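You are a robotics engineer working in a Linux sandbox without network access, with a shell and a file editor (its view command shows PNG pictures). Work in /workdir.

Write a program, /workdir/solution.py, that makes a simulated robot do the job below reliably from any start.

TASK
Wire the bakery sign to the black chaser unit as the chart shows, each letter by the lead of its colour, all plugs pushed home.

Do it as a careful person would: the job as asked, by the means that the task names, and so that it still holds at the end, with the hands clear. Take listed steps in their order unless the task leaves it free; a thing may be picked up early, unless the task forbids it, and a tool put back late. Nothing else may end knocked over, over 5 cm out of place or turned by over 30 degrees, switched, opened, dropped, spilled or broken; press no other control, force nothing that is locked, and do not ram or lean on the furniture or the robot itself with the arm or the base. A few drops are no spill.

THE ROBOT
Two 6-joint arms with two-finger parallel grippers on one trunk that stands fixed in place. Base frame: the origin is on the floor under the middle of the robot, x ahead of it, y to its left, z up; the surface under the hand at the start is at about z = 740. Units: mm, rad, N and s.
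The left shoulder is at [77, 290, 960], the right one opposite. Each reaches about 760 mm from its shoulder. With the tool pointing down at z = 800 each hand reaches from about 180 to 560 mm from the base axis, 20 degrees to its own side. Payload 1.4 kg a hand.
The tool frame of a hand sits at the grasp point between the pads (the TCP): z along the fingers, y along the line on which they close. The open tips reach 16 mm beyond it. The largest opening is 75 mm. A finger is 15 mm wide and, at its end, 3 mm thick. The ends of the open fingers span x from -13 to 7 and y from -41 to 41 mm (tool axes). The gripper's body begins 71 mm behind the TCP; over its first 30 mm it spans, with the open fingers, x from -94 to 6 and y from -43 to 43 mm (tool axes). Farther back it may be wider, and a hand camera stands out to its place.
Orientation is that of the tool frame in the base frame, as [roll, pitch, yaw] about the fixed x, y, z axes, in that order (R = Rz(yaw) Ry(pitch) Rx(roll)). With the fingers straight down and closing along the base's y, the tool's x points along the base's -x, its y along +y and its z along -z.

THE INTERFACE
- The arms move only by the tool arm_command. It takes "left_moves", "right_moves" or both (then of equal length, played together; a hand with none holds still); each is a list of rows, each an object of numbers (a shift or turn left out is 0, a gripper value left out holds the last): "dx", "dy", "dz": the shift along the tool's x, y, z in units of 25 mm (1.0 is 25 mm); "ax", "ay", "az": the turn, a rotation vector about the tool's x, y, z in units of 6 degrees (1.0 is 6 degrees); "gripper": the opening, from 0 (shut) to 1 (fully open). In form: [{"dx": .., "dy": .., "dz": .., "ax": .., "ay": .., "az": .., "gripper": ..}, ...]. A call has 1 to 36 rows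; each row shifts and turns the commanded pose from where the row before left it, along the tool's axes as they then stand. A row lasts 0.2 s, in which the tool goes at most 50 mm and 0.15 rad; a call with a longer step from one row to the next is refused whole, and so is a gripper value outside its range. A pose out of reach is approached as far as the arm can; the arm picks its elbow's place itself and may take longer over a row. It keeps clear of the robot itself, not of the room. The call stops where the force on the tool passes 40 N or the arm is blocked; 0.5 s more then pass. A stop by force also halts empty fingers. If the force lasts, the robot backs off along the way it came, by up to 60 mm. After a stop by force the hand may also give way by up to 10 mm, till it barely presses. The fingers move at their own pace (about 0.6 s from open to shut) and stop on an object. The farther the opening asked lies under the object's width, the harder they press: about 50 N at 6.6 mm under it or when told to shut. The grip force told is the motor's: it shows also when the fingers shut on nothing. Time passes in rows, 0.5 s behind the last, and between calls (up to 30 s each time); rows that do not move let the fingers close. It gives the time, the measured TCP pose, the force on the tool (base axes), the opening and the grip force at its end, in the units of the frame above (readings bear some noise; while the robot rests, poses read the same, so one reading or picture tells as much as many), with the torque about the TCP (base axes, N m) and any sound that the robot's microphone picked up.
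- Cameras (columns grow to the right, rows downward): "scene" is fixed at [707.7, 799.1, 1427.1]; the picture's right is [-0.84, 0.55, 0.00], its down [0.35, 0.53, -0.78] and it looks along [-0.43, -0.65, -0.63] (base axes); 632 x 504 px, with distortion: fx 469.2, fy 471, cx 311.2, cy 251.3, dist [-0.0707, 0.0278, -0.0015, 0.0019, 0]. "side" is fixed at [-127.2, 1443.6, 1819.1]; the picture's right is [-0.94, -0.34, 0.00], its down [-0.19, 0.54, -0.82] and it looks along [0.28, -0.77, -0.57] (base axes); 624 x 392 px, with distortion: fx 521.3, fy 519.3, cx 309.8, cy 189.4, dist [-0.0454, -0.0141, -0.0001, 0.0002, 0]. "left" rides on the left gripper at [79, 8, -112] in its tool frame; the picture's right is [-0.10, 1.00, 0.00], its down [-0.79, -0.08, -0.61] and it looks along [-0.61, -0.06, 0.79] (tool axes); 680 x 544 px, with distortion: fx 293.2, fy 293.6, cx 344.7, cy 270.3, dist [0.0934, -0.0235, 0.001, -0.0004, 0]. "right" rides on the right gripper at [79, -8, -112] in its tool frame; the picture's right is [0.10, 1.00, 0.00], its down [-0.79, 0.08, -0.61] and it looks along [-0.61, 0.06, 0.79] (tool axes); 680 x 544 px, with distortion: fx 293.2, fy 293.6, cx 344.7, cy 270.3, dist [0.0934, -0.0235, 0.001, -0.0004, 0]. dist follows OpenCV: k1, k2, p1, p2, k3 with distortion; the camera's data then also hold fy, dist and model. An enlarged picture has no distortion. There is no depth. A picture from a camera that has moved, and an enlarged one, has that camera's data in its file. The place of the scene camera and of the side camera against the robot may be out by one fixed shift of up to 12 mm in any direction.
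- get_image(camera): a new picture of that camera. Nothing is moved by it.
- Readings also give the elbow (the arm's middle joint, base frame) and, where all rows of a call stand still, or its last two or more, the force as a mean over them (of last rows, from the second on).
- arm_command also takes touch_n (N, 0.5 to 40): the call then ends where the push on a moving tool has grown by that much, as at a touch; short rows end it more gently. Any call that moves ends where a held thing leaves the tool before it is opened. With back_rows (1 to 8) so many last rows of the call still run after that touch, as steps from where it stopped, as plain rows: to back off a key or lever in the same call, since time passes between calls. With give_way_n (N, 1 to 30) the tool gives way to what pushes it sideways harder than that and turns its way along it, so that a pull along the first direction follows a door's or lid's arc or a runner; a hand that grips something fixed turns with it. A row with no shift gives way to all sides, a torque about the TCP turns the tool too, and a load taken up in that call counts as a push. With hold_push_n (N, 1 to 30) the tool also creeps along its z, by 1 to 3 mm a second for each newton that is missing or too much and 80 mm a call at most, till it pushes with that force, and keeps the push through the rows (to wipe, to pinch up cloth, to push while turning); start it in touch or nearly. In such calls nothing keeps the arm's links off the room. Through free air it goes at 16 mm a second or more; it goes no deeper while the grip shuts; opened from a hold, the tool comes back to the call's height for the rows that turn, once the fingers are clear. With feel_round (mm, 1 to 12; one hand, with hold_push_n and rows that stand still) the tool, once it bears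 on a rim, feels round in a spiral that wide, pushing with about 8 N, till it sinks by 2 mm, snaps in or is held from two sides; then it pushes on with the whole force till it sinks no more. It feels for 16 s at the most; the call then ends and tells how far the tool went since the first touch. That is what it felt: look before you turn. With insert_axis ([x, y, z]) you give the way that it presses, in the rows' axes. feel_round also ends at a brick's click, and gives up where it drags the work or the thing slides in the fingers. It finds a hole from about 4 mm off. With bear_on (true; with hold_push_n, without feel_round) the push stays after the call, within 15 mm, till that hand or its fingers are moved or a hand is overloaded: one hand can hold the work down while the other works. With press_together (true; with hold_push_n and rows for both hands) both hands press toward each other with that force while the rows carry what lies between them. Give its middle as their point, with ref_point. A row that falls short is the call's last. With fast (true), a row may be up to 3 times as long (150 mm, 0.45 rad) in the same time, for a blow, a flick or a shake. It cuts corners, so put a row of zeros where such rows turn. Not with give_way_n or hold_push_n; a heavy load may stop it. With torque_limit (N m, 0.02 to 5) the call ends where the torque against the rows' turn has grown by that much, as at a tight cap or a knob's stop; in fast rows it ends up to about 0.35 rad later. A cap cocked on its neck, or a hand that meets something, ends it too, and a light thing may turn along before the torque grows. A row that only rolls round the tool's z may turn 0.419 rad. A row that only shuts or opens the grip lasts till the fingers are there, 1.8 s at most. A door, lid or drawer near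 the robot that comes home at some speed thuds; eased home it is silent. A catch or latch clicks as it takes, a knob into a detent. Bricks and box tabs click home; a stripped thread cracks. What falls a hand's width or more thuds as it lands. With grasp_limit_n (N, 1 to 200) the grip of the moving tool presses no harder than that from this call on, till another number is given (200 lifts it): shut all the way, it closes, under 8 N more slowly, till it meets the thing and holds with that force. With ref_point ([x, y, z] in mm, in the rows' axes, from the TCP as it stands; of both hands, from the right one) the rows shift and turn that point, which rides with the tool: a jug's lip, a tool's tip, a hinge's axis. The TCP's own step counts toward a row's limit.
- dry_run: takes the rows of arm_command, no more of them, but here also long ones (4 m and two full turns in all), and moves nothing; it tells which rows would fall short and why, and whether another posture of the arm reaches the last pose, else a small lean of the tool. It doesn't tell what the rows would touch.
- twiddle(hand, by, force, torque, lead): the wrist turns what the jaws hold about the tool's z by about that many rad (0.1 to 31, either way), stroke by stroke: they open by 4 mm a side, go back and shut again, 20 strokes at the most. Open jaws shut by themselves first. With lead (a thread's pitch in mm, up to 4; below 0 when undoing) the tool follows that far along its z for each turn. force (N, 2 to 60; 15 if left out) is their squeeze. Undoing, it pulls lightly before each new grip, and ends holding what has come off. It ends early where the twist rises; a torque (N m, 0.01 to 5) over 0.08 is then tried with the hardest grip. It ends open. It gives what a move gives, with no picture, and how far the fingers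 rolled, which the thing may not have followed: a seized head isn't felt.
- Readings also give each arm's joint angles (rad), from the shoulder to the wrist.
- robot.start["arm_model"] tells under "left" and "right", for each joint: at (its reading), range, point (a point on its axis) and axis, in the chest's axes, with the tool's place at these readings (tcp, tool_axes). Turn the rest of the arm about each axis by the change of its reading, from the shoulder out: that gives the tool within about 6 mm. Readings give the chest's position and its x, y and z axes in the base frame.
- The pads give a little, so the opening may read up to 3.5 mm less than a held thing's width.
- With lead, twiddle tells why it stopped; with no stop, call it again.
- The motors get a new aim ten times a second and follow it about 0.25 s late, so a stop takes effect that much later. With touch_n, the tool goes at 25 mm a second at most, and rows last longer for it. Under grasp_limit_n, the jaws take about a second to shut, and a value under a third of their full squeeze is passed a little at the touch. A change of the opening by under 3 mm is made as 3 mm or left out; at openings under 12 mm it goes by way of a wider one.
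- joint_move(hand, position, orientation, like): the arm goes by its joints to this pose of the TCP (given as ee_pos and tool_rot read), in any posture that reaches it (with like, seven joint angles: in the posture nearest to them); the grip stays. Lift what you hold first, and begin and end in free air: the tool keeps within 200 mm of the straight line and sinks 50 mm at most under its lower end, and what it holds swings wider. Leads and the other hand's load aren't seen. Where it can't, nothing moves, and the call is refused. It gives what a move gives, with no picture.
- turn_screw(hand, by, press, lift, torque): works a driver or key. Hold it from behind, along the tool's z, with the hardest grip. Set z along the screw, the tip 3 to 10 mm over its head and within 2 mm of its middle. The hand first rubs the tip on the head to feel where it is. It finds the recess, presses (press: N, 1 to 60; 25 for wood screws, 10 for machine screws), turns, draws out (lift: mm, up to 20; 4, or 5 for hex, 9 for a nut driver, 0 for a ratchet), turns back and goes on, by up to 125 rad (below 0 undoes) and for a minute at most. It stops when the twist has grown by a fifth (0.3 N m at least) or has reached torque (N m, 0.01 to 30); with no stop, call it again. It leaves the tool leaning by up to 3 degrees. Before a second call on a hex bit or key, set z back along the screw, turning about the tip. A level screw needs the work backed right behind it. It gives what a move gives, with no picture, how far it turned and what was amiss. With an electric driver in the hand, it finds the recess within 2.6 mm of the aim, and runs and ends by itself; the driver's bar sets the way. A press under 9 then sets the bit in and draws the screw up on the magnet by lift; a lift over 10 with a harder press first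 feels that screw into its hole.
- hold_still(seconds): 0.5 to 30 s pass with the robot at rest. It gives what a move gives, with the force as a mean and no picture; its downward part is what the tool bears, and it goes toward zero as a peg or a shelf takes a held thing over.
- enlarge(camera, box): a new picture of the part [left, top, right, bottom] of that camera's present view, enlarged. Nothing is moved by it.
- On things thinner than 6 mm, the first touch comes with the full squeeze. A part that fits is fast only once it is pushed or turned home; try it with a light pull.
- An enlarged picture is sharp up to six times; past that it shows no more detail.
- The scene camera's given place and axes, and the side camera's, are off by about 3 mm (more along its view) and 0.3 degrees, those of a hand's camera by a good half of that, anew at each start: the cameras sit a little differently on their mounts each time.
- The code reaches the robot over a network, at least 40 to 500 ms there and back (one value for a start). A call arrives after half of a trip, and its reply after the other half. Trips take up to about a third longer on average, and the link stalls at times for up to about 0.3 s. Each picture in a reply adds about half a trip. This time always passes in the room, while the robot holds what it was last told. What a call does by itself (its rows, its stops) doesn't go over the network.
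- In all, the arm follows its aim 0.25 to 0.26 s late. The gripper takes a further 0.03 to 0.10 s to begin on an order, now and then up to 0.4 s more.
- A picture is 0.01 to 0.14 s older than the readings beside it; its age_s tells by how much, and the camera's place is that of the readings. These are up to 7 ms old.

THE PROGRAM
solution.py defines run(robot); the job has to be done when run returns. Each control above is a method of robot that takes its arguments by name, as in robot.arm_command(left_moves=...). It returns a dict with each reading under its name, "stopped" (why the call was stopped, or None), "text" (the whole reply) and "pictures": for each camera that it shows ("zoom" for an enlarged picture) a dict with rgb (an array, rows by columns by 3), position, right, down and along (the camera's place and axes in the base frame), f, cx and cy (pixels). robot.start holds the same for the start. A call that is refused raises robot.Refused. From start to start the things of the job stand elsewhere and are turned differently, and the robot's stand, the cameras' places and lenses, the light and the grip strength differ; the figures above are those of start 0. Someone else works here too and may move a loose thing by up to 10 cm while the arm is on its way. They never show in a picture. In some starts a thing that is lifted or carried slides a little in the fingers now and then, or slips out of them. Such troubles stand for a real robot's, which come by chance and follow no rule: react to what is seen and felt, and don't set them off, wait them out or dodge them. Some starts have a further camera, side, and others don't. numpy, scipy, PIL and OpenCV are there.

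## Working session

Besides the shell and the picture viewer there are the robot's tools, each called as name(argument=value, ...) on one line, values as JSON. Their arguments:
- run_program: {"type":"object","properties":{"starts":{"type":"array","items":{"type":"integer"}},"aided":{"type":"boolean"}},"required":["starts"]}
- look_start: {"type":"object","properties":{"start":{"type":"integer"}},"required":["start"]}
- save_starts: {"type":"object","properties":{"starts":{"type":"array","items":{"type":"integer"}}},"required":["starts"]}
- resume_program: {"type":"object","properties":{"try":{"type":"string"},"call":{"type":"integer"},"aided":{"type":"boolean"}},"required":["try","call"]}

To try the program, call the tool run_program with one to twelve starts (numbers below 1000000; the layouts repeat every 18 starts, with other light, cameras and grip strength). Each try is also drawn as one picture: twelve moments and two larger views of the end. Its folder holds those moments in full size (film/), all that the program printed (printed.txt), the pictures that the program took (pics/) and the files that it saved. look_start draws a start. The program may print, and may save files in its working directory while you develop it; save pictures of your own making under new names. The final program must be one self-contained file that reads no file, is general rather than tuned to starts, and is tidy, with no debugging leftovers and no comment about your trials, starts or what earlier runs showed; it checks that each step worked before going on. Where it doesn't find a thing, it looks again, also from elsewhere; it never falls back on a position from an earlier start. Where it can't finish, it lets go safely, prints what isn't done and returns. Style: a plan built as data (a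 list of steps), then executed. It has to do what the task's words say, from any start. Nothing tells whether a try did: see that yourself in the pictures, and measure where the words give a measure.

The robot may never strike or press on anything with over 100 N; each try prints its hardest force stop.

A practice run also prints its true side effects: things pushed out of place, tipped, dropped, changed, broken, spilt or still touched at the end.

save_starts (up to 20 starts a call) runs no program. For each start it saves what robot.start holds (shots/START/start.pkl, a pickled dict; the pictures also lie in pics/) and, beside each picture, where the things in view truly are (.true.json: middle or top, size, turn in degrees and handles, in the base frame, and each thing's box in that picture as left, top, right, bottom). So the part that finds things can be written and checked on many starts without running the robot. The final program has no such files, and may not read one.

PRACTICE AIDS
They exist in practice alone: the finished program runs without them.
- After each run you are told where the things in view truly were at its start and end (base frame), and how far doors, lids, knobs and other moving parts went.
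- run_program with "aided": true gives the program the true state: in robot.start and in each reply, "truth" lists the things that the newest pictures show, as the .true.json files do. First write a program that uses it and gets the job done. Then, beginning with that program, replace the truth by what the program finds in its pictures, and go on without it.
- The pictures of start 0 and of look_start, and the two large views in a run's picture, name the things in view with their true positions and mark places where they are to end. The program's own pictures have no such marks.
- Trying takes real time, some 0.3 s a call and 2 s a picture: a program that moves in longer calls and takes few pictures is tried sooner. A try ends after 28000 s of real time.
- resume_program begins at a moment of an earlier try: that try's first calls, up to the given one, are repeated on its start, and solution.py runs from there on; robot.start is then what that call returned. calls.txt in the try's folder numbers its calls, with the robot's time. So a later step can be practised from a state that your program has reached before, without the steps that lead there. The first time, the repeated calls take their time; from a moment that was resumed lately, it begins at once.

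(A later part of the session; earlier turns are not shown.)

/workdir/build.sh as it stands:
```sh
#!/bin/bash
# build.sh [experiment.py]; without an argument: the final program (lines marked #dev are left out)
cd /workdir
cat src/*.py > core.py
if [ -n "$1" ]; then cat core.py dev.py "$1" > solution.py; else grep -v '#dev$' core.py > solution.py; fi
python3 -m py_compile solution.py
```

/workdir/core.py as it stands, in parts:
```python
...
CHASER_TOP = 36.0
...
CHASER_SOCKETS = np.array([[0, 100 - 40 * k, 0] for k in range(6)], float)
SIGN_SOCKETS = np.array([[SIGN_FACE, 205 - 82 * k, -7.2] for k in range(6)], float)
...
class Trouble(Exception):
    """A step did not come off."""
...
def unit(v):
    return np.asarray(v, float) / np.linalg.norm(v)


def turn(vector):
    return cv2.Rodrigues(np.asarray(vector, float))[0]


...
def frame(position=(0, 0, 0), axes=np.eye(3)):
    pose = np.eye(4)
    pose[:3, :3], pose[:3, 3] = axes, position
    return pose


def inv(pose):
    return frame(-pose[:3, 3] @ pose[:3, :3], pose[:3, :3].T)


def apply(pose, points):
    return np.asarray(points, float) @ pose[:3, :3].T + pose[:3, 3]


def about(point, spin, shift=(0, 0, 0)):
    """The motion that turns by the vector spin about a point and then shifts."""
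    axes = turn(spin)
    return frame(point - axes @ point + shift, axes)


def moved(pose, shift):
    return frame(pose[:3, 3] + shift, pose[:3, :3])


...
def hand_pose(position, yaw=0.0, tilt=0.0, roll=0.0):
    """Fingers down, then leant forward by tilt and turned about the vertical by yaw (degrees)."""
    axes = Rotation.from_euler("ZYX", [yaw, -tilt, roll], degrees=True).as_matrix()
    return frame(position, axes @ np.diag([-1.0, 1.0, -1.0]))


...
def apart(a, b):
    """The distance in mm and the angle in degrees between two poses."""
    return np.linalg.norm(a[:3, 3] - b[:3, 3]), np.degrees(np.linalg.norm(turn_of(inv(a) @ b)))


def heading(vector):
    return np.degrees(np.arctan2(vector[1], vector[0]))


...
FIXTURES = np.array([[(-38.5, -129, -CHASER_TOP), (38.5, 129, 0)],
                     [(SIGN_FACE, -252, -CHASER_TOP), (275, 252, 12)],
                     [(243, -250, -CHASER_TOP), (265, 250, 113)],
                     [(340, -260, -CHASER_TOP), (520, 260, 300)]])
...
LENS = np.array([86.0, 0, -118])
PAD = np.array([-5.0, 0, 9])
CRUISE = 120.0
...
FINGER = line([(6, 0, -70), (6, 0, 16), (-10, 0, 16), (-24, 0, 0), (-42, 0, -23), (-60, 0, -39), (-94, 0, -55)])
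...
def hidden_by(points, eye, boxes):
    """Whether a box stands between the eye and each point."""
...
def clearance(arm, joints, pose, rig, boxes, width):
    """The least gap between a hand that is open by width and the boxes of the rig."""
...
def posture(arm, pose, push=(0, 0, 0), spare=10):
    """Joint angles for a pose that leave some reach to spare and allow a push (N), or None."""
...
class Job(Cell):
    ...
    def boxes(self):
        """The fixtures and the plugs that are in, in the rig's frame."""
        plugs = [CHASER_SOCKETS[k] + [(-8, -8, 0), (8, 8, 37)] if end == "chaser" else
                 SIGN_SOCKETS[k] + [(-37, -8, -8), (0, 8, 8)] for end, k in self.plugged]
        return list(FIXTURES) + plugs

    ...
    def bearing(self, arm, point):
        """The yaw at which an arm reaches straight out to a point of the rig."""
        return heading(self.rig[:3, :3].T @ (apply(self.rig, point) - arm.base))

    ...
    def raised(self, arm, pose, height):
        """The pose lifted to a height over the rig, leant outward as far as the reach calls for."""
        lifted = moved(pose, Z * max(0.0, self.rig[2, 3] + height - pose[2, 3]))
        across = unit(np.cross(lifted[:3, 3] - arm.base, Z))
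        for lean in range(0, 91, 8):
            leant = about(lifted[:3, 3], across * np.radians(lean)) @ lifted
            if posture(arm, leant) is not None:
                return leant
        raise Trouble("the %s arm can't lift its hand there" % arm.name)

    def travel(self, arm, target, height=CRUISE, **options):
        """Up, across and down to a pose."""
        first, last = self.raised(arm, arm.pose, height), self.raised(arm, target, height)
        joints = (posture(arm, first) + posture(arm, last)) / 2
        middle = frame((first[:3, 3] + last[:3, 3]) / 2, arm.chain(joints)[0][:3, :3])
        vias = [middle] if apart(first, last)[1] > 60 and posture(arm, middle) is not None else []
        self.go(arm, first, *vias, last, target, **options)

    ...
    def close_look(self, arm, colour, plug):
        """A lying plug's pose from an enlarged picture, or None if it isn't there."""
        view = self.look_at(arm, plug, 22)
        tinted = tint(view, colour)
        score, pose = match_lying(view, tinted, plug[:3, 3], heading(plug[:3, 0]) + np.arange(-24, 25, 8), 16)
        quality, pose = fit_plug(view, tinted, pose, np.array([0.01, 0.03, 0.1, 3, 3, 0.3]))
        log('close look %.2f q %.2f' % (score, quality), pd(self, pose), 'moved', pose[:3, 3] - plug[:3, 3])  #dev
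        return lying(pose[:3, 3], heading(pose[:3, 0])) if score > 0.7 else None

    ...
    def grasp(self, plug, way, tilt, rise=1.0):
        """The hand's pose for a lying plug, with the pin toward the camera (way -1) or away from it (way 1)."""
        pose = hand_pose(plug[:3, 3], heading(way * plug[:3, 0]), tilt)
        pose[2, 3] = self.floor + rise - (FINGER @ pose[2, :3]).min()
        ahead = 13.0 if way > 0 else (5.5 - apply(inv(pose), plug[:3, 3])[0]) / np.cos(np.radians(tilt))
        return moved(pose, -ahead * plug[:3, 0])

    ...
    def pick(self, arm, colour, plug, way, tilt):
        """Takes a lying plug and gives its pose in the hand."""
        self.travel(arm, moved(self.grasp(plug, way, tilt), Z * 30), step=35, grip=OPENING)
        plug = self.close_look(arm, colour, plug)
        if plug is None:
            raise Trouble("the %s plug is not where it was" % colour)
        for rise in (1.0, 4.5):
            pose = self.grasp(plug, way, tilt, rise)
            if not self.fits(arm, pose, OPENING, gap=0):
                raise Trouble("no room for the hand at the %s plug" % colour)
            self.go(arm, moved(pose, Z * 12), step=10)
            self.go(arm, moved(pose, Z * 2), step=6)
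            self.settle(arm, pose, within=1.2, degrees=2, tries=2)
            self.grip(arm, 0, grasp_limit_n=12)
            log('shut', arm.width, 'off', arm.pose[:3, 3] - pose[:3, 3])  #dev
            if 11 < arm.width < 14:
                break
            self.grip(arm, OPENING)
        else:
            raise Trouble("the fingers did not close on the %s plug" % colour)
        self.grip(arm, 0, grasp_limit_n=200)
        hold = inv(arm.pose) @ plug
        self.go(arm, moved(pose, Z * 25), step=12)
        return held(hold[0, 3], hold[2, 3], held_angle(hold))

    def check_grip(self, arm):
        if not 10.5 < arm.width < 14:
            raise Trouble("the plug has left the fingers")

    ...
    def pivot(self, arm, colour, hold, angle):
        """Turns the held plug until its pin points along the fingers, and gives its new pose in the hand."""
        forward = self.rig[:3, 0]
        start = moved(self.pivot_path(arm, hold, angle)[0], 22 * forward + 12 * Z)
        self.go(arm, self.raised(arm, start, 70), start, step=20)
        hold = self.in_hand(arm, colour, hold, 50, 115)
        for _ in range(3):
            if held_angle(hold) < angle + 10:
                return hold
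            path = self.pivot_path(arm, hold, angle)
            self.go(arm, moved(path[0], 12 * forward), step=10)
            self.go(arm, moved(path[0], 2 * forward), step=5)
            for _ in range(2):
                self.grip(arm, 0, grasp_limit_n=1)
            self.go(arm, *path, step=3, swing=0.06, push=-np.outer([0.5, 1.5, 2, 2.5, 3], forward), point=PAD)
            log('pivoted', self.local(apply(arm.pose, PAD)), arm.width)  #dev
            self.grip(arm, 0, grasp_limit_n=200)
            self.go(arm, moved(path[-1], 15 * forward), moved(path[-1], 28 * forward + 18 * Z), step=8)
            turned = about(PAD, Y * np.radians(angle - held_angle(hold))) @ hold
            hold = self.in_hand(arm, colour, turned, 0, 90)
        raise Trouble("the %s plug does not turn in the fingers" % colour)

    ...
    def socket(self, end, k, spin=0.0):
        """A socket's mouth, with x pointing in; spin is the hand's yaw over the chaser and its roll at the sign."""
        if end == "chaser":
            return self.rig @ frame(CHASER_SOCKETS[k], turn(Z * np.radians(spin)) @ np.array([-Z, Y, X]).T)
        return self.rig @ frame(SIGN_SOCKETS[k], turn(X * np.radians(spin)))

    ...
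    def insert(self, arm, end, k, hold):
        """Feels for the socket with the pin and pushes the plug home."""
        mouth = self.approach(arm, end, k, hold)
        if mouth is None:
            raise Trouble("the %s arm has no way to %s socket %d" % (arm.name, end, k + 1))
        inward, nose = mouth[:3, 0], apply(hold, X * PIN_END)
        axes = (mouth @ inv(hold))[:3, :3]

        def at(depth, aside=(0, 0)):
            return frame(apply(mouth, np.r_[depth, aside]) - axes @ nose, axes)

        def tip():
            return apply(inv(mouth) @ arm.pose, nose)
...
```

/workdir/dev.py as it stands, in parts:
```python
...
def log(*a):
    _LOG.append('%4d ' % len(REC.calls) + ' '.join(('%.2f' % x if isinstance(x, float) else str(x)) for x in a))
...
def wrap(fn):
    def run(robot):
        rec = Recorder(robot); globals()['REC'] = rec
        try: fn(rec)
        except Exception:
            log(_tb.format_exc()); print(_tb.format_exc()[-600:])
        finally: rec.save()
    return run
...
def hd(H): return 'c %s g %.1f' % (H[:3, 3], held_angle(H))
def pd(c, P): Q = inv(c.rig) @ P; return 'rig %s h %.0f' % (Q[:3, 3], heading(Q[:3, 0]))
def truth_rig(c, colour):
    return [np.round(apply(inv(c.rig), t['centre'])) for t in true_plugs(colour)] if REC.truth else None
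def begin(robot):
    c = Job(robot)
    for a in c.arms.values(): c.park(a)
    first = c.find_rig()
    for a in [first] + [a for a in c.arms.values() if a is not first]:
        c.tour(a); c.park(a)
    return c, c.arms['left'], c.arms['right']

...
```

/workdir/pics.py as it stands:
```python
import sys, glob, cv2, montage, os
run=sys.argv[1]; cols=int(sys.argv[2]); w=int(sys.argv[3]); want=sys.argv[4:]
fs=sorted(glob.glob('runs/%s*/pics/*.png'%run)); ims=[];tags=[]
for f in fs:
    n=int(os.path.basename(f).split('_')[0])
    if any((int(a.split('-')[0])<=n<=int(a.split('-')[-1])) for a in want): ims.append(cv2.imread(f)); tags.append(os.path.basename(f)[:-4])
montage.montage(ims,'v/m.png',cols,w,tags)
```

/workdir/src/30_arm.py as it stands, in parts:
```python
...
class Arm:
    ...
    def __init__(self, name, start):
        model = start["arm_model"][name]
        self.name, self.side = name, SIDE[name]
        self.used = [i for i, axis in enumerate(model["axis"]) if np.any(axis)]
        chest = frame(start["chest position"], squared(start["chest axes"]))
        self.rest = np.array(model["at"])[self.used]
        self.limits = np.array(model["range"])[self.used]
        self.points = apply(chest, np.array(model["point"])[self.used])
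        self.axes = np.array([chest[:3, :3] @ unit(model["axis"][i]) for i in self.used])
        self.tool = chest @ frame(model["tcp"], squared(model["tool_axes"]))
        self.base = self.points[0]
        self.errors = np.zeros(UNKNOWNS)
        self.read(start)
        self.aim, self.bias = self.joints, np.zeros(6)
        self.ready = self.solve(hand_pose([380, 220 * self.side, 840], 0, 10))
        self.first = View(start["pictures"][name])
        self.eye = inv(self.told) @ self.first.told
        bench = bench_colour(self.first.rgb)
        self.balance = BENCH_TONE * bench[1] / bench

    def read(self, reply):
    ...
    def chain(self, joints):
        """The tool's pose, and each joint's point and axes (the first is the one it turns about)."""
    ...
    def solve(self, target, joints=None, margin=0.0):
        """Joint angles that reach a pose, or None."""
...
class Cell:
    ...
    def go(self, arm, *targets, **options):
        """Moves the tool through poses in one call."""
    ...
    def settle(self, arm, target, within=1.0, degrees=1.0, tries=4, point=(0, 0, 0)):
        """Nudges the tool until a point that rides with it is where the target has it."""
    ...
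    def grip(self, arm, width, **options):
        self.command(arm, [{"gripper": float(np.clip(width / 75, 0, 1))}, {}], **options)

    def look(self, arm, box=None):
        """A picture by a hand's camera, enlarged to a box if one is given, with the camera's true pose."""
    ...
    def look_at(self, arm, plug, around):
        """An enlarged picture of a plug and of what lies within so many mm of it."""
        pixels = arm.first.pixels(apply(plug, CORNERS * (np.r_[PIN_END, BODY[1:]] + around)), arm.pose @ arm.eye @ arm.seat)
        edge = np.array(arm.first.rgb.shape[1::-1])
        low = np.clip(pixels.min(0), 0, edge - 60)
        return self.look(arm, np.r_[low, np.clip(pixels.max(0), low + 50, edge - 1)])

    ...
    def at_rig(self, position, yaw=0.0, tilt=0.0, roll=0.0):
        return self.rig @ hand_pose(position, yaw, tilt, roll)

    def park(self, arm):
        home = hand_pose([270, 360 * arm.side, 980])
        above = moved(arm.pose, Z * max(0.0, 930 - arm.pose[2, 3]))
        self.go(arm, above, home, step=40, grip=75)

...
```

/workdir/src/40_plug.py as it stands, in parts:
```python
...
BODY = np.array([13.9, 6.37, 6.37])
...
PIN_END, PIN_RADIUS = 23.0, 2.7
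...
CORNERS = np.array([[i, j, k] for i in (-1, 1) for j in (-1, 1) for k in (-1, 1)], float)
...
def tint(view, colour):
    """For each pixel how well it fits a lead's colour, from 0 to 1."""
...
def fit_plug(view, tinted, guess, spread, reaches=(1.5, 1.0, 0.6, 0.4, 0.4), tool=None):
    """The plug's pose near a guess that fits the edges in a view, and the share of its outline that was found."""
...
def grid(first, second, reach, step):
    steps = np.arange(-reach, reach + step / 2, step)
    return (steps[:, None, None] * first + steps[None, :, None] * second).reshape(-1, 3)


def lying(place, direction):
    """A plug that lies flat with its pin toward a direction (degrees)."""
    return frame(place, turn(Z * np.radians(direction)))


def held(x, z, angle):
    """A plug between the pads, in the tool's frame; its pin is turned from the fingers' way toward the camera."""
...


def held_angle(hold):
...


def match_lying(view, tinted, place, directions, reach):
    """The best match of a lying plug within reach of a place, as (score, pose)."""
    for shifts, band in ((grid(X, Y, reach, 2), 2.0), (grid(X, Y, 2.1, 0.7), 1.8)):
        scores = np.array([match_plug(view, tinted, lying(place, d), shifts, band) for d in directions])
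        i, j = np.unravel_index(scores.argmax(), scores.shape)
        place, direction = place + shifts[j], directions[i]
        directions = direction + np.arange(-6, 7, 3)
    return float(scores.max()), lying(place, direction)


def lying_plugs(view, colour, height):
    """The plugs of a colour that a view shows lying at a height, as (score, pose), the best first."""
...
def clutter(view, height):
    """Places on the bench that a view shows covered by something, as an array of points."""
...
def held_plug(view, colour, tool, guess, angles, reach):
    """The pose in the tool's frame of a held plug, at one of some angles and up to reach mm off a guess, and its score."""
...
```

View /workdir/v/m.png

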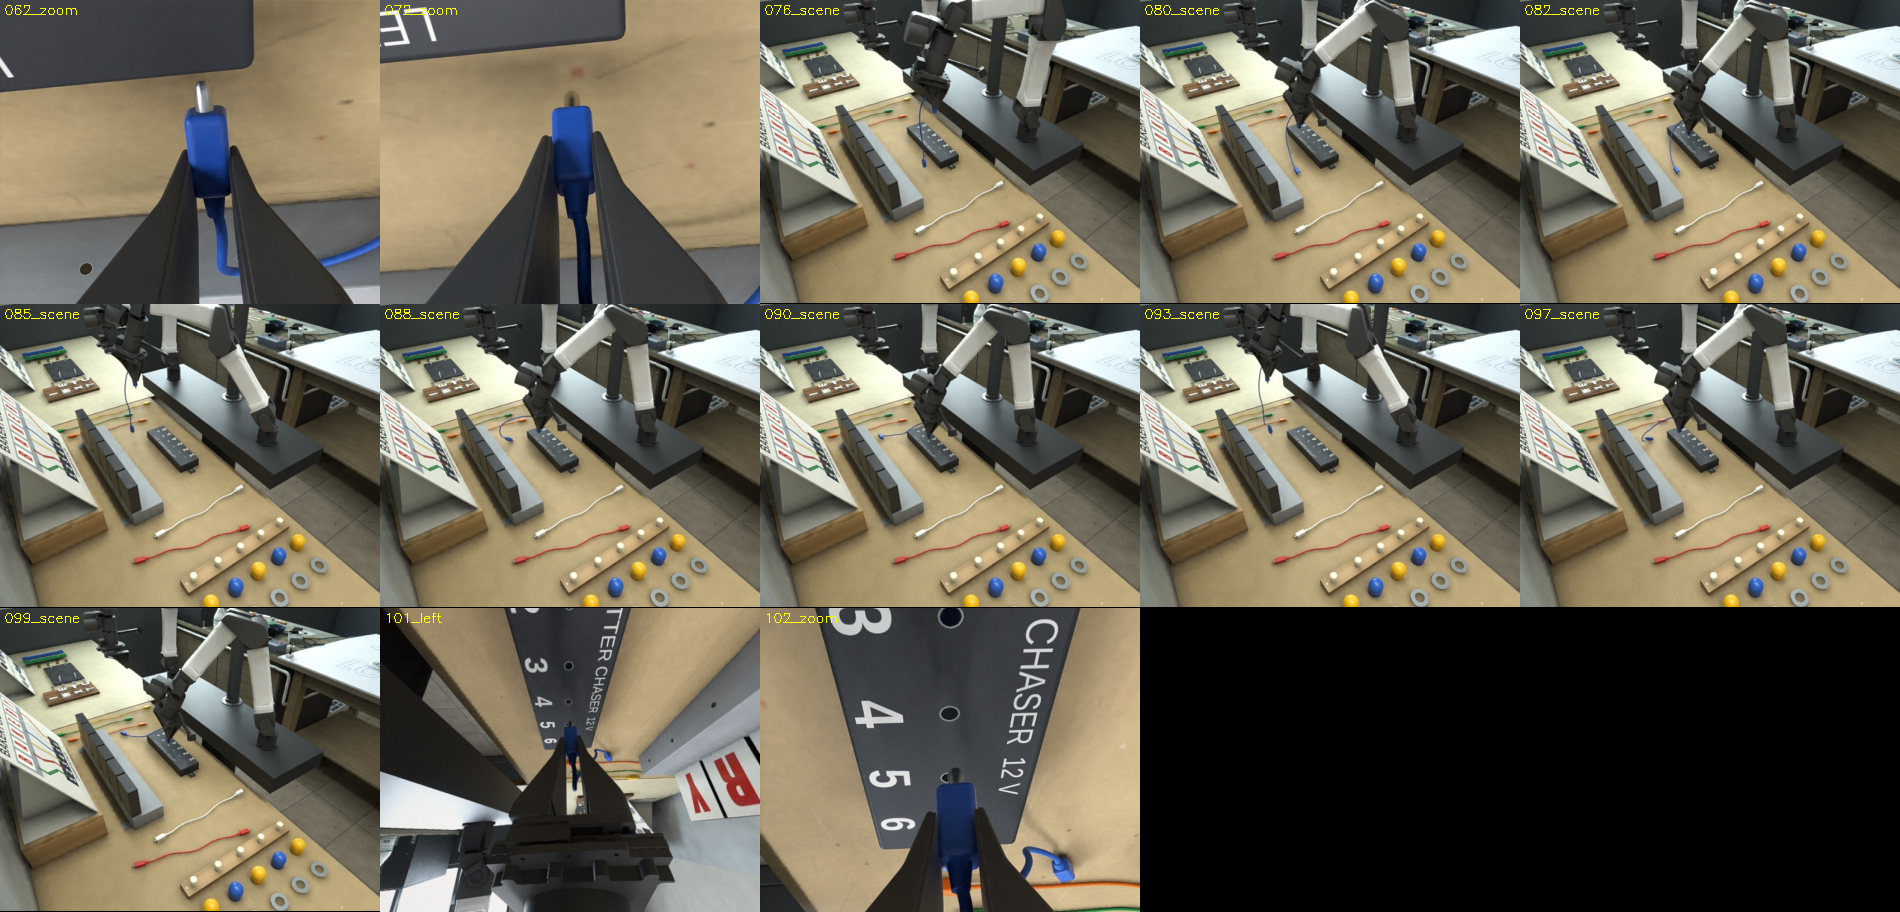

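```bash
cd /workdir; cat > src/60_job.py <<'EOF'

# ---------------------------------------------------------------- handling the leads

OPENING = 30.0
WALL = FIXTURES[0, 1, 0]
PIVOT_SITE = 112.0
PIVOT_REST = 22.0
PIN = PIN_END - BODY[0]
TEST_PUSH = 7.0
PUSHES = {"chaser": (11, 15, 19, 23, 27, 31, 35), "sign": (10, 13, 16, 18, 20, 22, 24)}
TAKES = {"chaser": [(-1, tilt) for tilt in (-10, -5, 0, 5)], "sign": [(1, tilt) for tilt in (22, 26, 30, 18)]}
ANY_TAKE = [(way, tilt) for tilt in (15, 25, 5, 35, -10, 45) for way in (1, -1)]


class Hands(Cell):
    """Moves the hands about the rig, and finds, takes and sets down plugs."""

    def __init__(self, robot):
        super().__init__(robot)
        self.plugged = {}
        self.litter = np.zeros((0, 3))
        self.hold = None

    @property
    def floor(self):
        return self.rig[2, 3] - CHASER_TOP

    def local(self, points):
        return apply(inv(self.rig), points)

    def boxes(self):
        """The fixtures and the plugs that are in, in the rig's frame."""
        plugs = [CHASER_SOCKETS[k] + [(-8, -8, 0), (8, 8, 37)] if end == "chaser" else
                 SIGN_SOCKETS[k] + [(-37, -8, -8), (0, 8, 8)] for end, k in self.plugged]
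        return list(FIXTURES) + plugs

    def fits(self, arm, pose, width=13, push=(0, 0, 0), gap=1.5):
        joints = posture(arm, pose, push)
        return joints is not None and clearance(arm, joints, pose, self.rig, self.boxes(), width) > gap

    def bearing(self, arm, point):
        """The yaw at which an arm reaches straight out to a point of the rig."""
        return heading(self.rig[:3, :3].T @ (apply(self.rig, point) - arm.base))

    def nearest_first(self, point):
        return sorted(self.arms.values(), key=lambda arm: np.linalg.norm(point - arm.base))

    def raised(self, arm, pose, height):
        """The pose lifted to a height over the rig, leant outward as far as the reach calls for."""
        lifted = moved(pose, Z * max(0.0, self.rig[2, 3] + height - pose[2, 3]))
        across = unit(np.cross(lifted[:3, 3] - arm.base, Z))
        for lean in list(range(0, 73, 6)) + [-6, -12, -18]:
            leant = about(lifted[:3, 3], across * np.radians(lean)) @ lifted
            if posture(arm, leant) is not None:
                return leant
        raise Trouble("the %s arm can't lift its hand there" % arm.name)

    def aloft(self, arm, point, tilt=20):
        """A pose over a point of the rig, with the hand reaching straight out."""
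        return self.raised(arm, self.at_rig(point, self.bearing(arm, point), tilt), -99)

    def travel(self, arm, target, height=CRUISE, **options):
        """Up, across and down to a pose."""
        first, last = self.raised(arm, arm.pose, height), self.raised(arm, target, height)
        joints = (posture(arm, first) + posture(arm, last)) / 2
        middle = frame((first[:3, 3] + last[:3, 3]) / 2, arm.chain(joints)[0][:3, :3])
        vias = [middle] if apart(first, last)[1] > 60 and posture(arm, middle) is not None else []
        self.go(arm, first, *vias, last, target, **options)

    def rest(self, arm):
        if apart(arm.pose, arm.home)[0] > 20:
            self.travel(arm, arm.home, step=45, grip=75)

    def make_way(self, arm):
        for other in self.arms.values():
            if other is not arm:
                self.rest(other)

    # ------------------------------------------------------------ finding a plug

    def survey(self, arm, pose, colour):
        """The loose plugs of a colour that a hand's camera shows from a pose, as (score, pose)."""
        if apart(arm.pose, pose)[0] > 20:
            self.make_way(arm)
            self.travel(arm, pose, step=45, grip=75)
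        view = self.look(arm)
        self.sight(view)
        eye = self.local(view.pose[:3, 3])
        litter = clutter(view, self.floor + 2)
        self.litter = litter[~hidden_by(self.local(litter), eye, FIXTURES + [[-3], [3]])]
        found = lying_plugs(view, colour, self.floor + BODY[2])
        log('survey', arm.name, colour, [('%.2f' % s, pd(self, p)) for s, p in found if s > .5], truth_rig(self, colour))  #dev
        return [(score, plug) for score, plug in found
                if score > 0.6 and not hidden_by(self.local(plug[:3, 3]), eye, self.boxes())]

    def lookout(self, arm, x, y):
        point = np.array([x, y, 150])
        return self.raised(arm, self.at_rig(point, self.bearing(arm, point) / 3), 0)

    def room_at(self, plug):
        """How far the nearest cable keeps from a plug's place."""
        points = apply(inv(plug), self.litter)[:, :2]
        return min(np.hypot(points[:, 0] - np.clip(points[:, 0], -25, 20), points[:, 1]), default=99.0)

    def close_look(self, arm, colour, plug):
        """A lying plug's pose from an enlarged picture, or None if it isn't there."""
        view = self.look_at(arm, plug, 22)
        tinted = tint(view, colour)
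        score, pose = match_lying(view, tinted, plug[:3, 3], heading(plug[:3, 0]) + np.arange(-24, 25, 8), 16)
        quality, pose = fit_plug(view, tinted, pose, np.array([0.01, 0.03, 0.1, 3, 3, 0.3]))
        log('close look %.2f q %.2f' % (score, quality), pd(self, pose), 'moved', pose[:3, 3] - plug[:3, 3])  #dev
        return lying(pose[:3, 3], heading(pose[:3, 0])) if score > 0.7 else None

    # ------------------------------------------------------------ taking a plug and setting it down

    def grasp(self, plug, way, tilt, rise=1.0):
        """The hand's pose for a lying plug, with the pin toward the camera (way -1) or away from it (way 1)."""
        pose = hand_pose(plug[:3, 3], heading(way * plug[:3, 0]), tilt)
        pose[2, 3] = self.floor + rise - (FINGER @ pose[2, :3]).min()
        ahead = 13.0 if way > 0 else (5.5 - apply(inv(pose), plug[:3, 3])[0]) / np.cos(np.radians(tilt))
        return moved(pose, -ahead * plug[:3, 0])

    def can_take(self, arm, plug, way, tilt):
        pose = self.grasp(plug, way, tilt)
        return self.fits(arm, pose, OPENING) and posture(arm, moved(pose, Z * 30)) is not None

    def pick(self, arm, colour, plug, way, tilt):
        """Takes a lying plug and lifts it a little."""
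        self.make_way(arm)
        self.travel(arm, moved(self.grasp(plug, way, tilt), Z * 30), step=35, grip=OPENING)
        plug = self.close_look(arm, colour, plug)
        if plug is None:
            raise Trouble("the %s plug is not where it was" % colour)
        for rise in (1.0, 4.5):
            pose = self.grasp(plug, way, tilt, rise)
            self.go(arm, moved(pose, Z * 12), step=10)
            self.go(arm, moved(pose, Z * 2), step=6)
            self.settle(arm, pose, within=1.2, degrees=2, tries=2)
            self.grip(arm, 0, grasp_limit_n=12)
            log('shut', arm.width, 'off', arm.pose[:3, 3] - pose[:3, 3])  #dev
            if 11 < arm.width < 14:
                break
            self.grip(arm, OPENING)
        else:
            raise Trouble("the fingers did not close on the %s plug" % colour)
        self.grip(arm, 0, grasp_limit_n=200)
        self.hold = as_held(inv(arm.pose) @ plug)
        self.go(arm, moved(pose, Z * 25), step=12)
        self.check_grip(arm)

    def check_grip(self, arm):
        if not 10.5 < arm.width < 14:
            self.hold = None
            raise Trouble("the plug has left the fingers")

    def measure(self, arm, colour, least, most):
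        """Finds the held plug, at an angle from least to most, in an enlarged picture. Gives the match's score."""
        self.check_grip(arm)
        view = self.look_at(arm, arm.pose @ self.hold, 18)
        score, hold = held_plug(view, colour, arm.pose, self.hold, np.arange(least, most + 1, 5), 9)
        log('in hand %.2f' % score, hd(hold), 'tip', apply(hold, X * PIN_END), 'guess', hd(self.hold))  #dev
        if score > 0.55:
            self.hold = hold
        return score

    def let_go(self, arm):
        self.grip(arm, 24)
        self.hold = None
        self.go(arm, moved(arm.pose, Z * 45), step=12)

    def set_down(self, arm, pose, height=60):
        """Carries the held plug to a pose of the hand, lowered till the plug or the fingers meet the bench, and lets go."""
        points = np.vstack([FINGER, apply(self.hold, np.vstack([CORNERS * BODY, X * PIN_END]))])
        pose = moved(pose, Z * (self.floor + 1 - apply(pose, points)[:, 2].min()))
        self.travel(arm, moved(pose, Z * 12), height, step=20)
        self.go(arm, pose, step=5)
        self.let_go(arm)


class Job(Hands):
    """Plugs the leads in."""

    # ------------------------------------------------------------ turning a plug in the fingers

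    def pivot_path(self, arm, hold, tilt):
        """Poses that roll the plug against the chaser's wall until the fingers meet that wall at a tilt."""
        length = np.linalg.norm((apply(hold, X * PIN_END) - PAD)[[0, 2]])
        first = np.clip(held_angle(hold) - 55, tilt, 32)
        poses = []
        for share in np.linspace(0, 1, 5):
            slope = np.radians(np.interp(share, (0, 1), (min(90 - held_angle(hold) + first, 60), 78)))
            height = np.interp(share, (0, 1), (5 - CHASER_TOP, 3 - length)) + length * np.sin(slope)
            point = [WALL + 2 + length * np.cos(slope), PIVOT_SITE * arm.side, height]
            poses.append(self.at_rig(point, 0, np.interp(share, (0, 1), (first, tilt))) @ frame(-PAD))
        return poses

    def pivot_tilt(self, arm, k):
        """The least tilt at the wall after which an arm can bring a plug to a chaser's socket, or None."""
        for tilt in (0, 5, 10, 15):
            path = self.pivot_path(arm, held(5.5, 12, 80), tilt)
            if posture(arm, path[0]) is not None and posture(arm, moved(path[-1], 12 * self.rig[:3, 0])) is not None:
                if all(self.approach(arm, "chaser", k, held(-4, 20, tilt + PIVOT_REST + off)) is not None for off in (-3, 3)):
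                    return tilt
        return None

    def pivot(self, arm, colour, k):
        """Turns the held plug until its pin points nearly along the fingers."""
        forward, tilt = self.rig[:3, 0], self.pivot_tilt(arm, k)
        x, y, _ = self.local(arm.pose[:3, 3])
        start = moved(self.pivot_path(arm, self.hold, tilt)[0], 25 * forward + 15 * Z)
        self.go(arm, self.raised(arm, arm.pose, CRUISE), self.aloft(arm, np.array([min(x, 30), y, 250])), step=25)
        self.check_grip(arm)
        self.go(arm, self.raised(arm, start, 70), start, step=20)
        self.measure(arm, colour, 50, 120)
        for _ in range(2):
            path = self.pivot_path(arm, self.hold, tilt)
            self.go(arm, moved(path[0], 12 * forward), step=10)
            self.go(arm, moved(path[0], 2 * forward), step=5)
            for _ in range(2):
                self.grip(arm, 0, grasp_limit_n=1)
            self.go(arm, *path, step=3, swing=0.06, push=-np.outer([0.5, 1.5, 2, 2.5, 3], forward), point=PAD)
            log('pivoted', self.local(apply(arm.pose, PAD)), arm.width)  #dev
            self.grip(arm, 0, grasp_limit_n=200)
            away = self.raised(arm, moved(path[-1], 28 * forward + 18 * Z), -99)
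            self.go(arm, moved(path[-1], 12 * forward), away, step=8)
            self.hold = about(PAD, Y * np.radians(tilt + PIVOT_REST - held_angle(self.hold))) @ self.hold
            if self.measure(arm, colour, 0, 100) > 0.55 and held_angle(self.hold) < 45:
                if self.approach(arm, "chaser", k, self.hold) is not None:
                    return
        raise Trouble("the %s plug does not turn in the fingers" % colour)

    def lay_out(self, arm, k):
        """Lifts the lead till it hangs, and lays its free plug beside the lane of its socket."""
        y = CHASER_SOCKETS[k, 1]
        for aside in range(130, -1, -15):
            point = np.array([95, y + np.sign(y) * aside, 290])
            if posture(arm, self.at_rig(point, self.bearing(arm, point), 40)) is not None:
                break
        top = self.aloft(arm, np.array([80, 130 * arm.side, 290]))
        self.go(arm, self.raised(arm, arm.pose, CRUISE), top, step=25)
        self.go(arm, self.aloft(arm, point), step=20)
        self.check_grip(arm)
        over = self.approach(arm, "chaser", k, self.hold) @ frame(X * -65) @ inv(self.hold)
        self.go(arm, self.aloft(arm, point - Z * 90), self.raised(arm, moved(over, 60 * self.rig[:3, 0]), -99), step=14)

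    # ------------------------------------------------------------ plugging in

    def socket(self, end, k, spin=0.0):
        """A socket's mouth, with x pointing in; spin is the hand's yaw over the chaser and its roll at the sign."""
        if end == "chaser":
            return self.rig @ frame(CHASER_SOCKETS[k], turn(Z * np.radians(spin)) @ np.array([-Z, Y, X]).T)
        return self.rig @ frame(SIGN_SOCKETS[k], turn(X * np.radians(spin)))

    def spin_for(self, arm, end, k, hold):
        """The spin of a way into a socket that the arm can manage with this hold, or None."""
        if end == "chaser":
            spins = self.bearing(arm, CHASER_SOCKETS[k]) + np.array([0, -15, 15, -30, 30, -45, -60]) * arm.side
        else:
            spins = np.array([0, -12, -24, 12]) * arm.side
        for spin in spins:
            mouth = self.socket(end, k, spin)
            home, outside = (mouth @ frame(X * -gap) @ inv(hold) for gap in (BODY[0], PIN_END + 20))
            if self.fits(arm, home, push=mouth[:3, 0] * PUSHES[end][-3], gap=0.5) and self.fits(arm, outside):
                return spin
        return None

    def approach(self, arm, end, k, hold):
        spin = self.spin_for(arm, end, k, hold)
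        return None if spin is None else self.socket(end, k, spin)

    def insert(self, arm, end, k):
        """Feels for the socket with the pin and pushes the plug home. Tells whether it got there."""
        spin = self.spin_for(arm, end, k, self.hold)
        if spin is None:
            raise Trouble("the %s arm has no way to %s socket %d" % (arm.name, end, k + 1))
        pin = Pin(self, arm, self.socket(end, k, spin))
        self.travel(arm, pin.at(-20), height=60 if end == "chaser" else 30, step=20)
        self.sight(self.look(arm))
        self.look_at(arm, pin.mouth @ frame(X * -25), 20)  #dev
        pin.mouth = self.socket(end, k, spin)
        log('insert', arm.name, end, k + 1, 'spin %.0f' % spin)  #dev
        if pin.seek(PUSHES[end]):
            return True
        pin.back_off()
        return False

    # ------------------------------------------------------------ one end of a lead

    def option(self, end, k, plug):
        """An arm and a way of taking a lying plug from which it can be brought to a socket, or None."""
        for arm in self.nearest_first(plug[:3, 3]):
            for way, tilt in TAKES[end]:
                if not self.can_take(arm, plug, way, tilt):
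                    continue
                if end == "chaser":
                    if self.pivot_tilt(arm, k) is not None:
                        return arm, way, tilt
                    break
                if self.spin_for(arm, end, k, as_held(inv(self.grasp(plug, way, tilt)) @ plug)) is not None:
                    return arm, way, tilt
        return None

    def lookouts(self, end, colour, k):
        """Where to look for a lead's loose plug, the likeliest first."""
        y = CHASER_SOCKETS[k, 1]
        if end == "chaser":
            arms = sorted(self.arms.values(), key=lambda arm: arm.name != self.sides.get(colour))
            yield from ((arm, arm.home) for arm in arms)
            places = [(30, 0), (60, 300), (60, -300), (-30, 200), (-30, -200)]
        else:
            places = [(50, y + np.sign(y) * 110), (40, y - np.sign(y) * 90), (-10, y + np.sign(y) * 220), (-30, y)]
        for x, y in places:
            arm = self.nearest_first(apply(self.rig, [x, y, 0]))[0]
            yield arm, self.lookout(arm, x, y)

    def find(self, end, colour, k):
        """The loose plugs of a lead, from the first lookout that shows one well."""
        doubtful = []
        for arm, pose in self.lookouts(end, colour, k):
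            found = self.survey(arm, pose, colour)
            if end == "sign":
                found = [(s, plug) for s, plug in found if np.linalg.norm(self.local(plug[:3, 3]) - CHASER_SOCKETS[k]) < 320]
            if found and found[0][0] > 0.8:
                return [plug for score, plug in found if score > 0.8]
            doubtful += found
        if not doubtful:
            raise Trouble("no loose %s plug is to be seen" % colour)
        return [max(doubtful, key=lambda match: match[0])[1]]

    def shift(self, end, colour, k, plugs):
        """Moves a plug that can't be taken for its socket as it lies to a free place where it can."""
        takes = [(arm, plug, way, tilt) for plug in plugs for way, tilt in ANY_TAKE
                 for arm in self.nearest_first(plug[:3, 3]) if self.can_take(arm, plug, way, tilt)]
        if not takes:
            raise Trouble("the %s plug lies where no hand can take it" % colour)
        here = self.local(takes[0][1][:3, 3])
        targets = []
        for x in (20, 60, 90, 115):
            for y in range(-340, 341, 34):
                place = np.array([x, y, BODY[2] - CHASER_TOP])
                reach = place - CHASER_SOCKETS[k]
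                if (abs(y) < 190 and x < 90) or (end == "sign" and not 130 < np.linalg.norm(reach) < 250):
                    continue
                for off in (0, -30, 30, -60, 60):
                    direction = 180 + off if end == "chaser" else heading(reach) / 2 + off
                    target = self.rig @ lying(place, direction)
                    cost = np.linalg.norm(place - here) / 10 + abs(off) / 3 - 2 * min(self.room_at(target), 28)
                    targets.append((cost, target))
        for _, target in sorted(targets, key=lambda each: each[0])[:120]:
            take = next((t for t in takes[:6] if self.can_take(t[0], target, *t[2:])), None)
            if take and self.option(end, k, target):
                arm, plug, way, tilt = take
                log('shift', arm.name, way, tilt, 'to', pd(self, target))  #dev
                self.pick(arm, colour, plug, way, tilt)
                self.set_down(arm, self.grasp(target, way, tilt))
                return
        raise Trouble("there is no place to which the %s plug can be moved" % colour)

    def plug_in(self, end, colour, k):
        """One go at a socket: finds a plug, takes it and puts it in, or moves it to where it can be taken."""
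        plugs = self.find(end, colour, k)
        options = [(plug, self.option(end, k, plug)) for plug in plugs]
        plug, option = next(((plug, option) for plug, option in options if option), (None, None))
        if option is None:
            self.shift(end, colour, k, plugs)
            return
        arm, way, tilt = option
        log('take', arm.name, way, tilt)  #dev
        self.pick(arm, colour, plug, way, tilt)
        if end == "chaser":
            self.pivot(arm, colour, k)
            self.lay_out(arm, k)
        for _ in range(2):
            angle = held_angle(self.hold)
            self.measure(arm, colour, angle - 15, angle + 15)
            if self.insert(arm, end, k):
                self.let_go(arm)
                self.plugged[end, k] = colour
                return
            self.go(arm, moved(arm.pose, self.rig[:3, :3] @ ([60, 0, 0] if end == "chaser" else [-20, 0, 0])), step=12)
        raise Trouble("the %s plug does not go into %s socket %d" % (colour, end, k + 1))
EOF
cat > src/55_pin.py <<'EOF'

# ---------------------------------------------------------------- feeling for a socket

class Pin:
    """A held plug's pin at a socket. Places are a depth along the socket and two figures across it, as read."""

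    def __init__(self, cell, arm, mouth):
        self.cell, self.arm, self.mouth = cell, arm, mouth
        self.nose = apply(cell.hold, X * PIN_END)
        self.axes = (mouth @ inv(cell.hold))[:3, :3]

    def at(self, depth, across=(0, 0)):
        return frame(apply(self.mouth, np.r_[depth, across]) - self.axes @ self.nose, self.axes)

    @property
    def tip(self):
        return apply(inv(self.mouth) @ self.arm.pose, self.nose)

    def press(self, force, depth, across):
        self.cell.go(self.arm, self.at(depth, across), step=10, swing=0.05, push=self.mouth[:3, 0] * force, point=self.nose)
        return self.tip[0]

    def land(self, depth, across):
        """Sets the pin down lightly on a face that lies at about a depth."""
        self.cell.go(self.arm, self.at(min(self.tip[0], depth - 5), self.tip[1:]), self.at(depth - 4, across), step=7)
        self.cell.check_grip(self.arm)
        self.cell.go(self.arm, self.at(depth + 1, across), step=2.5, push=self.mouth[:3, 0] * 0.5, point=self.nose)
        return self.tip

    def back_off(self):
        self.cell.go(self.arm, self.at(min(self.tip[0], -8), self.tip[1:]), self.at(-20), step=8)

    def feel_face(self):
        """The depth of the face beside the socket, under a light push and under the test push."""
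        beside = np.array([7.0, 0])
        self.cell.go(self.arm, self.at(-9, beside), step=10)
        landed = self.land(-1, beside)
        face = self.press(2, landed[0] + 2, landed[1:])
        pressed = self.press(TEST_PUSH, face + 2, landed[1:])
        log('face: landed', landed, 'light %.1f pressed %.1f' % (face, pressed), self.tip, self.arm.force)  #dev
        return face, pressed

    def push_home(self, face, across, pushes):
        snaps = self.cell.snaps
        for force in pushes:
            self.press(force, face + PIN - 1, across)
            log('   push %d' % force, self.tip, self.arm.force, self.arm.width)  #dev
            if self.cell.snaps > snaps:
                break
        self.press(force / 2, face + PIN - 1, across)
        depth = self.press(0.5, face + PIN - 1, across) - face
        log('   relaxed %.1f' % depth, self.tip)  #dev
        return depth > PIN - 3

    def seek(self, pushes, tries=12):
        """Tries the likeliest places for the socket in turn. Tells whether the plug went home."""
        face, pressed = self.feel_face()
        sight = self.mouth[:3, :3].T @ self.axes @ unit(self.nose - LENS)
        places = grid(Y, Z, 6, 0.25)[:, 1:]
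        off = np.linalg.norm((places - 0.6 * face * sight[1:] / sight[0]) / (0.9, 1.3), axis=1)
        belief = np.exp(-0.5 * off ** 2) + 0.04 * np.exp(-0.125 * off ** 2)
        side, trim = int(np.sqrt(len(places))), np.zeros(2)
        for _ in range(tries):
            across = places[cv2.GaussianBlur(belief.reshape(side, side), (0, 0), 3.5).argmax()]
            landed = self.land(face, across + trim)
            trim = np.clip(trim + 0.4 * (across - landed[1:]), -2, 2)
            depth = self.press(TEST_PUSH, face + 2, landed[1:])
            log('peck', across, 'landed', landed, 'gain %.1f' % (depth - pressed), self.tip)  #dev
            if depth > pressed + 1.0 and self.push_home(face, landed[1:], pushes):
                return True
            belief *= 1 - 0.9 * np.exp(-(np.linalg.norm(places - landed[1:], axis=1) / 1.3) ** 4)
        return False
EOF
python3 - <<'EOF'
p='/workdir/src/40_plug.py'; s=open(p).read()
s=s.replace('''def match_lying(''','''def as_held(pose):
    """A plug's pose in the tool's frame once the pads have squared it up."""
    return held(pose[0, 3], pose[2, 3], held_angle(pose))


def match_lying(''')
open(p,'w').write(s)
p='/workdir/src/30_arm.py'; s=open(p).read()
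s=s.replace('''        self.ready = self.solve(''','''        self.home = hand_pose([270, 360 * self.side, 980])
        self.ready = self.solve(''')
s=s.replace('''        home = hand_pose([270, 360 * arm.side, 980])
''','').replace("self.go(arm, above, home, step=40, grip=75)","self.go(arm, above, arm.home, step=40, grip=75)")
open(p,'w').write(s)
EOF
cat > e12.py <<'EOF'
RESUME = ('011_start0', 38)
def main(robot):
    c, L, R = begin(robot); c.sides = {}
    for end in ('chaser', 'sign'):
        for i in range(2):
            if (end, 3) not in c.plugged: c.plug_in(end, 'blue', 3)
    c.robot.get_image(camera='scene')
run = wrap(main)
EOF
./build.sh e12.py
```

```text
(no output)
```

resume_program(try="011_start0", call=38, aided=true)

```text
start 0: the program ran to its end; ended at 252 s after 112 calls; force stops 0; side effects: none; picture: runs/026_start0/film.png
truly, at the start (base frame, mm): green jumper lead middle [465.0, -312.0, 743.0]; green barrel plug middle [313.0, -290.0, 746.0], turned -98.0 degrees; green barrel plug middle [616.0, -333.0, 746.0], turned -98.0 degrees; red jumper lead middle [444.0, 435.0, 743.0]; red barrel plug middle [296.0, 472.0, 746.0], turned -104.0 degrees; red barrel plug middle [593.0, 399.0, 746.0], turned -104.0 degrees; yellow jumper lead middle [346.0, -350.0, 743.0]; yellow barrel plug middle [193.0, -341.0, 746.0], turned -93.0 degrees; yellow barrel plug middle [499.0, -359.0, 746.0], turned -93.0 degrees; blue jumper lead middle [483.0, 293.0, 743.0]; blue barrel plug middle [330.0, 286.0, 746.0], turned -87.0 degrees; blue barrel plug middle [636.0, 302.0, 746.0], turned -87.0 degrees; white jumper lead middle [355.0, 350.0, 743.0]; white barrel plug middle [202.0, 345.0, 746.0], turned -88.0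 degrees; white barrel plug middle [508.0, 356.0, 746.0], turned -88.0 degrees; orange jumper lead middle [431.0, -240.0, 743.0]
truly, at the end (base frame, mm): green jumper lead middle [465.0, -312.0, 743.0]; green barrel plug middle [313.0, -290.0, 746.0], turned -98.0 degrees; green barrel plug middle [616.0, -333.0, 746.0], turned -98.0 degrees; red jumper lead middle [444.0, 435.0, 743.0]; red barrel plug middle [296.0, 472.0, 746.0], turned -104.0 degrees; red barrel plug middle [593.0, 399.0, 746.0], turned -104.0 degrees; yellow jumper lead middle [346.0, -350.0, 743.0]; yellow barrel plug middle [193.0, -341.0, 746.0], turned -93.0 degrees; yellow barrel plug middle [499.0, -359.0, 746.0], turned -93.0 degrees; blue jumper lead middle [334.0, -23.0, 782.0]; blue barrel plug middle [282.0, 20.0, 788.0], turned -174.0 degrees; blue barrel plug middle [443.0, -1.0, 769.0], turned -90.0 degrees; white jumper lead middle [355.0, 350.0, 743.0]; white barrel plug middle [202.0, 345.0, 746.0], turned -88.0 degrees; white barrel plug middle [508.0, 356.0, 746.0], turned -88.0 degrees; orange jumper lead middle [431.0, -240.0, 743.0]
```

```bash
cd /workdir; cut -c1-200 runs/026_start0/log.txt | head -90; python3 pics.py 026 5 380 55-999
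```

```text
  39 survey left blue [('0.94', 'rig [ 48.3 245.3 -29.6] h -175')] [array([ 62., 240., -30.]), array([369., 250., -30.])]
  39 take left -1 -10
  41 close look 1.00 q 0.94 rig [ 47.  244.3 -29.7] h -177 moved [-1.2 -1.  -0. ]
  44 shut 12.60 off [-0.7 -2.3 -1. ]
  49 in hand 0.77 c [ 5.1  0.  11.6] g 84.8 tip [28.   0.3 13.7] guess c [ 4.8  0.  12.2] g 80.0
  54 pivoted [ 50.  111.    0.8] 13.00
  57 in hand 0.84 c [-5.3 -0.4 18.5] g 27.6 tip [ 5.3 -0.3 38.9] guess c [-2.7  0.  19.1] g 22.0
  61 in hand 0.91 c [-6.3 -0.6 20.2] g 29.5 tip [ 5.  -0.4 40.2] guess c [-5.3 -0.4 18.5] g 27.6
  64 insert left chaser 4 spin -83
  69 face: landed [ 1.9  5.1 -1.2] light 1.5 pressed 2.8 [ 2.8  2.9 -1.2] [ 1.6 -0.8 10.2]
  72 peck [0.  1.2] landed [ 2.  -0.3  1.8] gain 3.2 [ 6.  -1.6  0.5]
  73    push 11 [ 9.  -0.8 -0.4] [-3.1  1.7 14.5] 11.90
  74    [heard: snap]
  74    push 15 [13.2 -3.3 -1.6] [ 1.6 -0.7 16.3] 11.90
  76    relaxed 8.7 [10.1  1.   1.1]
  81 survey right blue [('1.00', 'rig [ 124.7 -220.8  -29.6] h -49')] [array([ 10., -25.,  12.]), array([ 131., -229.,  -30.])]
  81 take right 1 22
  83 close look 1.00 q 0.97 rig [ 124.4 -219.   -29.5] h -49 moved [-0.4  1.8  0.1]
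  88 shut 12.20 off [0.2 1.6 0.1]
  91 in hand 0.67 c [-8.8 -0.  16. ] g -63.1 tip [-29.4   0.   26.4] guess c [-8.8  0.  16.1] g -68.1
  94 insert right sign 4 spin 0
  99 face: landed [0.7 7.5 0.7] light 1.3 pressed 3.1 [3.1 6.1 1.8] [-5.5  1.3 -0.1]
 102 peck [ 0.  -0.2] landed [ 1.6  0.2 -2.5] gain 2.8 [ 6.  -2.  -1.4]
 103    push 10 [ 7.  -2.4 -1.7] [-19.9  -8.1   1.8] 11.90
 104    push 13 [ 8.2 -3.  -1. ] [-15.5  -2.2   3.2] 11.90
 105    push 16 [ 9.2 -3.4 -0.5] [-15.4   1.1   1.9] 11.90
 106    push 18 [10.1 -3.8 -0.5] [-20.7  -1.1   1.8] 11.90
 107    [stopped: stopped in row 2 (right hand): the arm was blocked; the commanded pose is now the measured one]
 107    push 20 [ 4.4 -1.4 -2.1] [-1.3 -0.6 -2.5] 11.90
 108    [stopped: stopped in row 17 (right hand): the arm was blocked; the commanded pose is now the measured one]
 108    push 22 [ 4.5 -1.5 -2.1] [-1.8 -1.2 -3.7] 11.90
 109    [stopped: stopped in row 19 (right hand): the arm was blocked; the commanded pose is now the measured one]
 109    push 24 [ 4.8 -1.2 -1.8] [ 0.6  1.3 -1.6] 11.90
 111    relaxed 3.9 [ 5.2 -1.4 -2.2]
 114 peck [0. 0.] landed [ 4.9 -0.9 -1.3] gain 3.9 [ 7.  -2.1 -0.9]
 115    push 10 [ 8.  -2.6 -0.9] [-11.2  -1.7  -1. ] 11.90
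 116    push 13 [ 9.1 -3.3 -0.3] [-13.5   1.5  -1.5] 11.90
 117    push 16 [10.  -3.5  0.1] [-19.3  -4.6  -3.3] 11.90
 118    [stopped: stopped in row 2 (right hand): the arm was blocked; the commanded pose is now the measured one]
 118    push 18 [ 4.8 -1.3 -2.1] [-0.9  0.3 -1.3] 11.90
 119    push 20 [11.7 -4.3  0.7] [-25.8  -5.8  -3.2] 11.90
 120    [stopped: stopped in row 2 (right hand): the arm was blocked; the commanded pose is now the measured one]
 120    push 22 [ 4.9 -1.4 -1.8] [-1.5 -0.9 -2.4] 11.90
 121    push 24 [12.7 -4.4  1. ] [-31.8 -11.3  -1.8] 11.90
 123    relaxed 3.5 [ 4.8 -0.4 -1.5]
 126 peck [0.2 0.2] landed [ 4.1  0.5 -0.9] gain 3.7 [ 6.8 -1.4 -0.4]
 127    push 10 [ 8.4 -2.  -0.1] [-8.6  0.4 -4.7] 11.90
 128    [stopped: stopped in row 3 (right hand): the arm was blocked; the commanded pose is now the measured one]
 128    push 13 [ 5.  -1.2 -1.9] [-1.3 -0.1 -1.6] 11.90
 129    push 16 [10.1 -3.4  0.3] [-16.5  -3.8  -3.5] 11.90
 130    [stopped: stopped in row 2 (right hand): the arm was blocked; the commanded pose is now the measured one]
 130    push 18 [ 5.1 -1.1 -1.5] [-0.2  0.1 -0.6] 11.90
 131    push 20 [11.4 -3.6  0.7] [-24.2  -9.5  -2.9] 11.90
 132    [stopped: stopped in row 2 (right hand): the arm was blocked; the commanded pose is now the measured one]
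 132    push 22 [ 5.3 -1.3 -1.8] [-2.5 -1.1 -2.6] 11.90
 133    [stopped: stopped in row 18 (right hand): the arm was blocked; the commanded pose is now the measured one]
 133    push 24 [ 5.3 -1.  -1.7] [-1.9 -0.3 -1.5] 11.90
 134    [stopped: stopped in row 9 (right hand): the arm was blocked; the commanded pose is now the measured one]
 135    relaxed 2.2 [ 3.5  1.2 -0.8]
 138 peck [0.  0.8] landed [2.8 1.1 0.7] gain 3.2 [ 6.4 -1.4  1. ]
 139    push 10 [ 8.  -2.3  1.5] [-7.3 -1.3 -6.1] 11.90
 140    push 13 [ 8.6 -2.4  1.6] [-9.5 -3.  -4.5] 11.90
 141    push 16 [ 9.8 -2.8  2. ] [-19.2  -7.4  -7. ] 11.90
 142    [stopped: stopped in row 2 (right hand): the arm was blocked; the commanded pose is now the measured one]
 142    push 18 [ 5.3 -1.1 -0. ] [-0.7  0.2 -1.7] 11.90
 143    [stopped: stopped in row 15 (right hand): the arm was blocked; the commanded pose is now the measured one]
 143    push 20 [ 6.  -1.2 -0.1] [-1.2 -0.7 -1.7] 11.90
 144    [stopped: stopped in row 17 (right hand): the arm was blocked; the commanded pose is now the measured one]
 144    push 22 [ 6.6 -1.3  0.1] [-2.2 -1.  -2.5] 11.90
 145    [stopped: stopped in row 18 (right hand): the arm was blocked; the commanded pose is now the measured one]
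 145    [heard: snap]
 145    push 24 [10.4 -1.3  0.8] [-0.5  0.1 -2.6] 11.90
 147    relaxed 7.0 [8.3 1.4 1.8]
```

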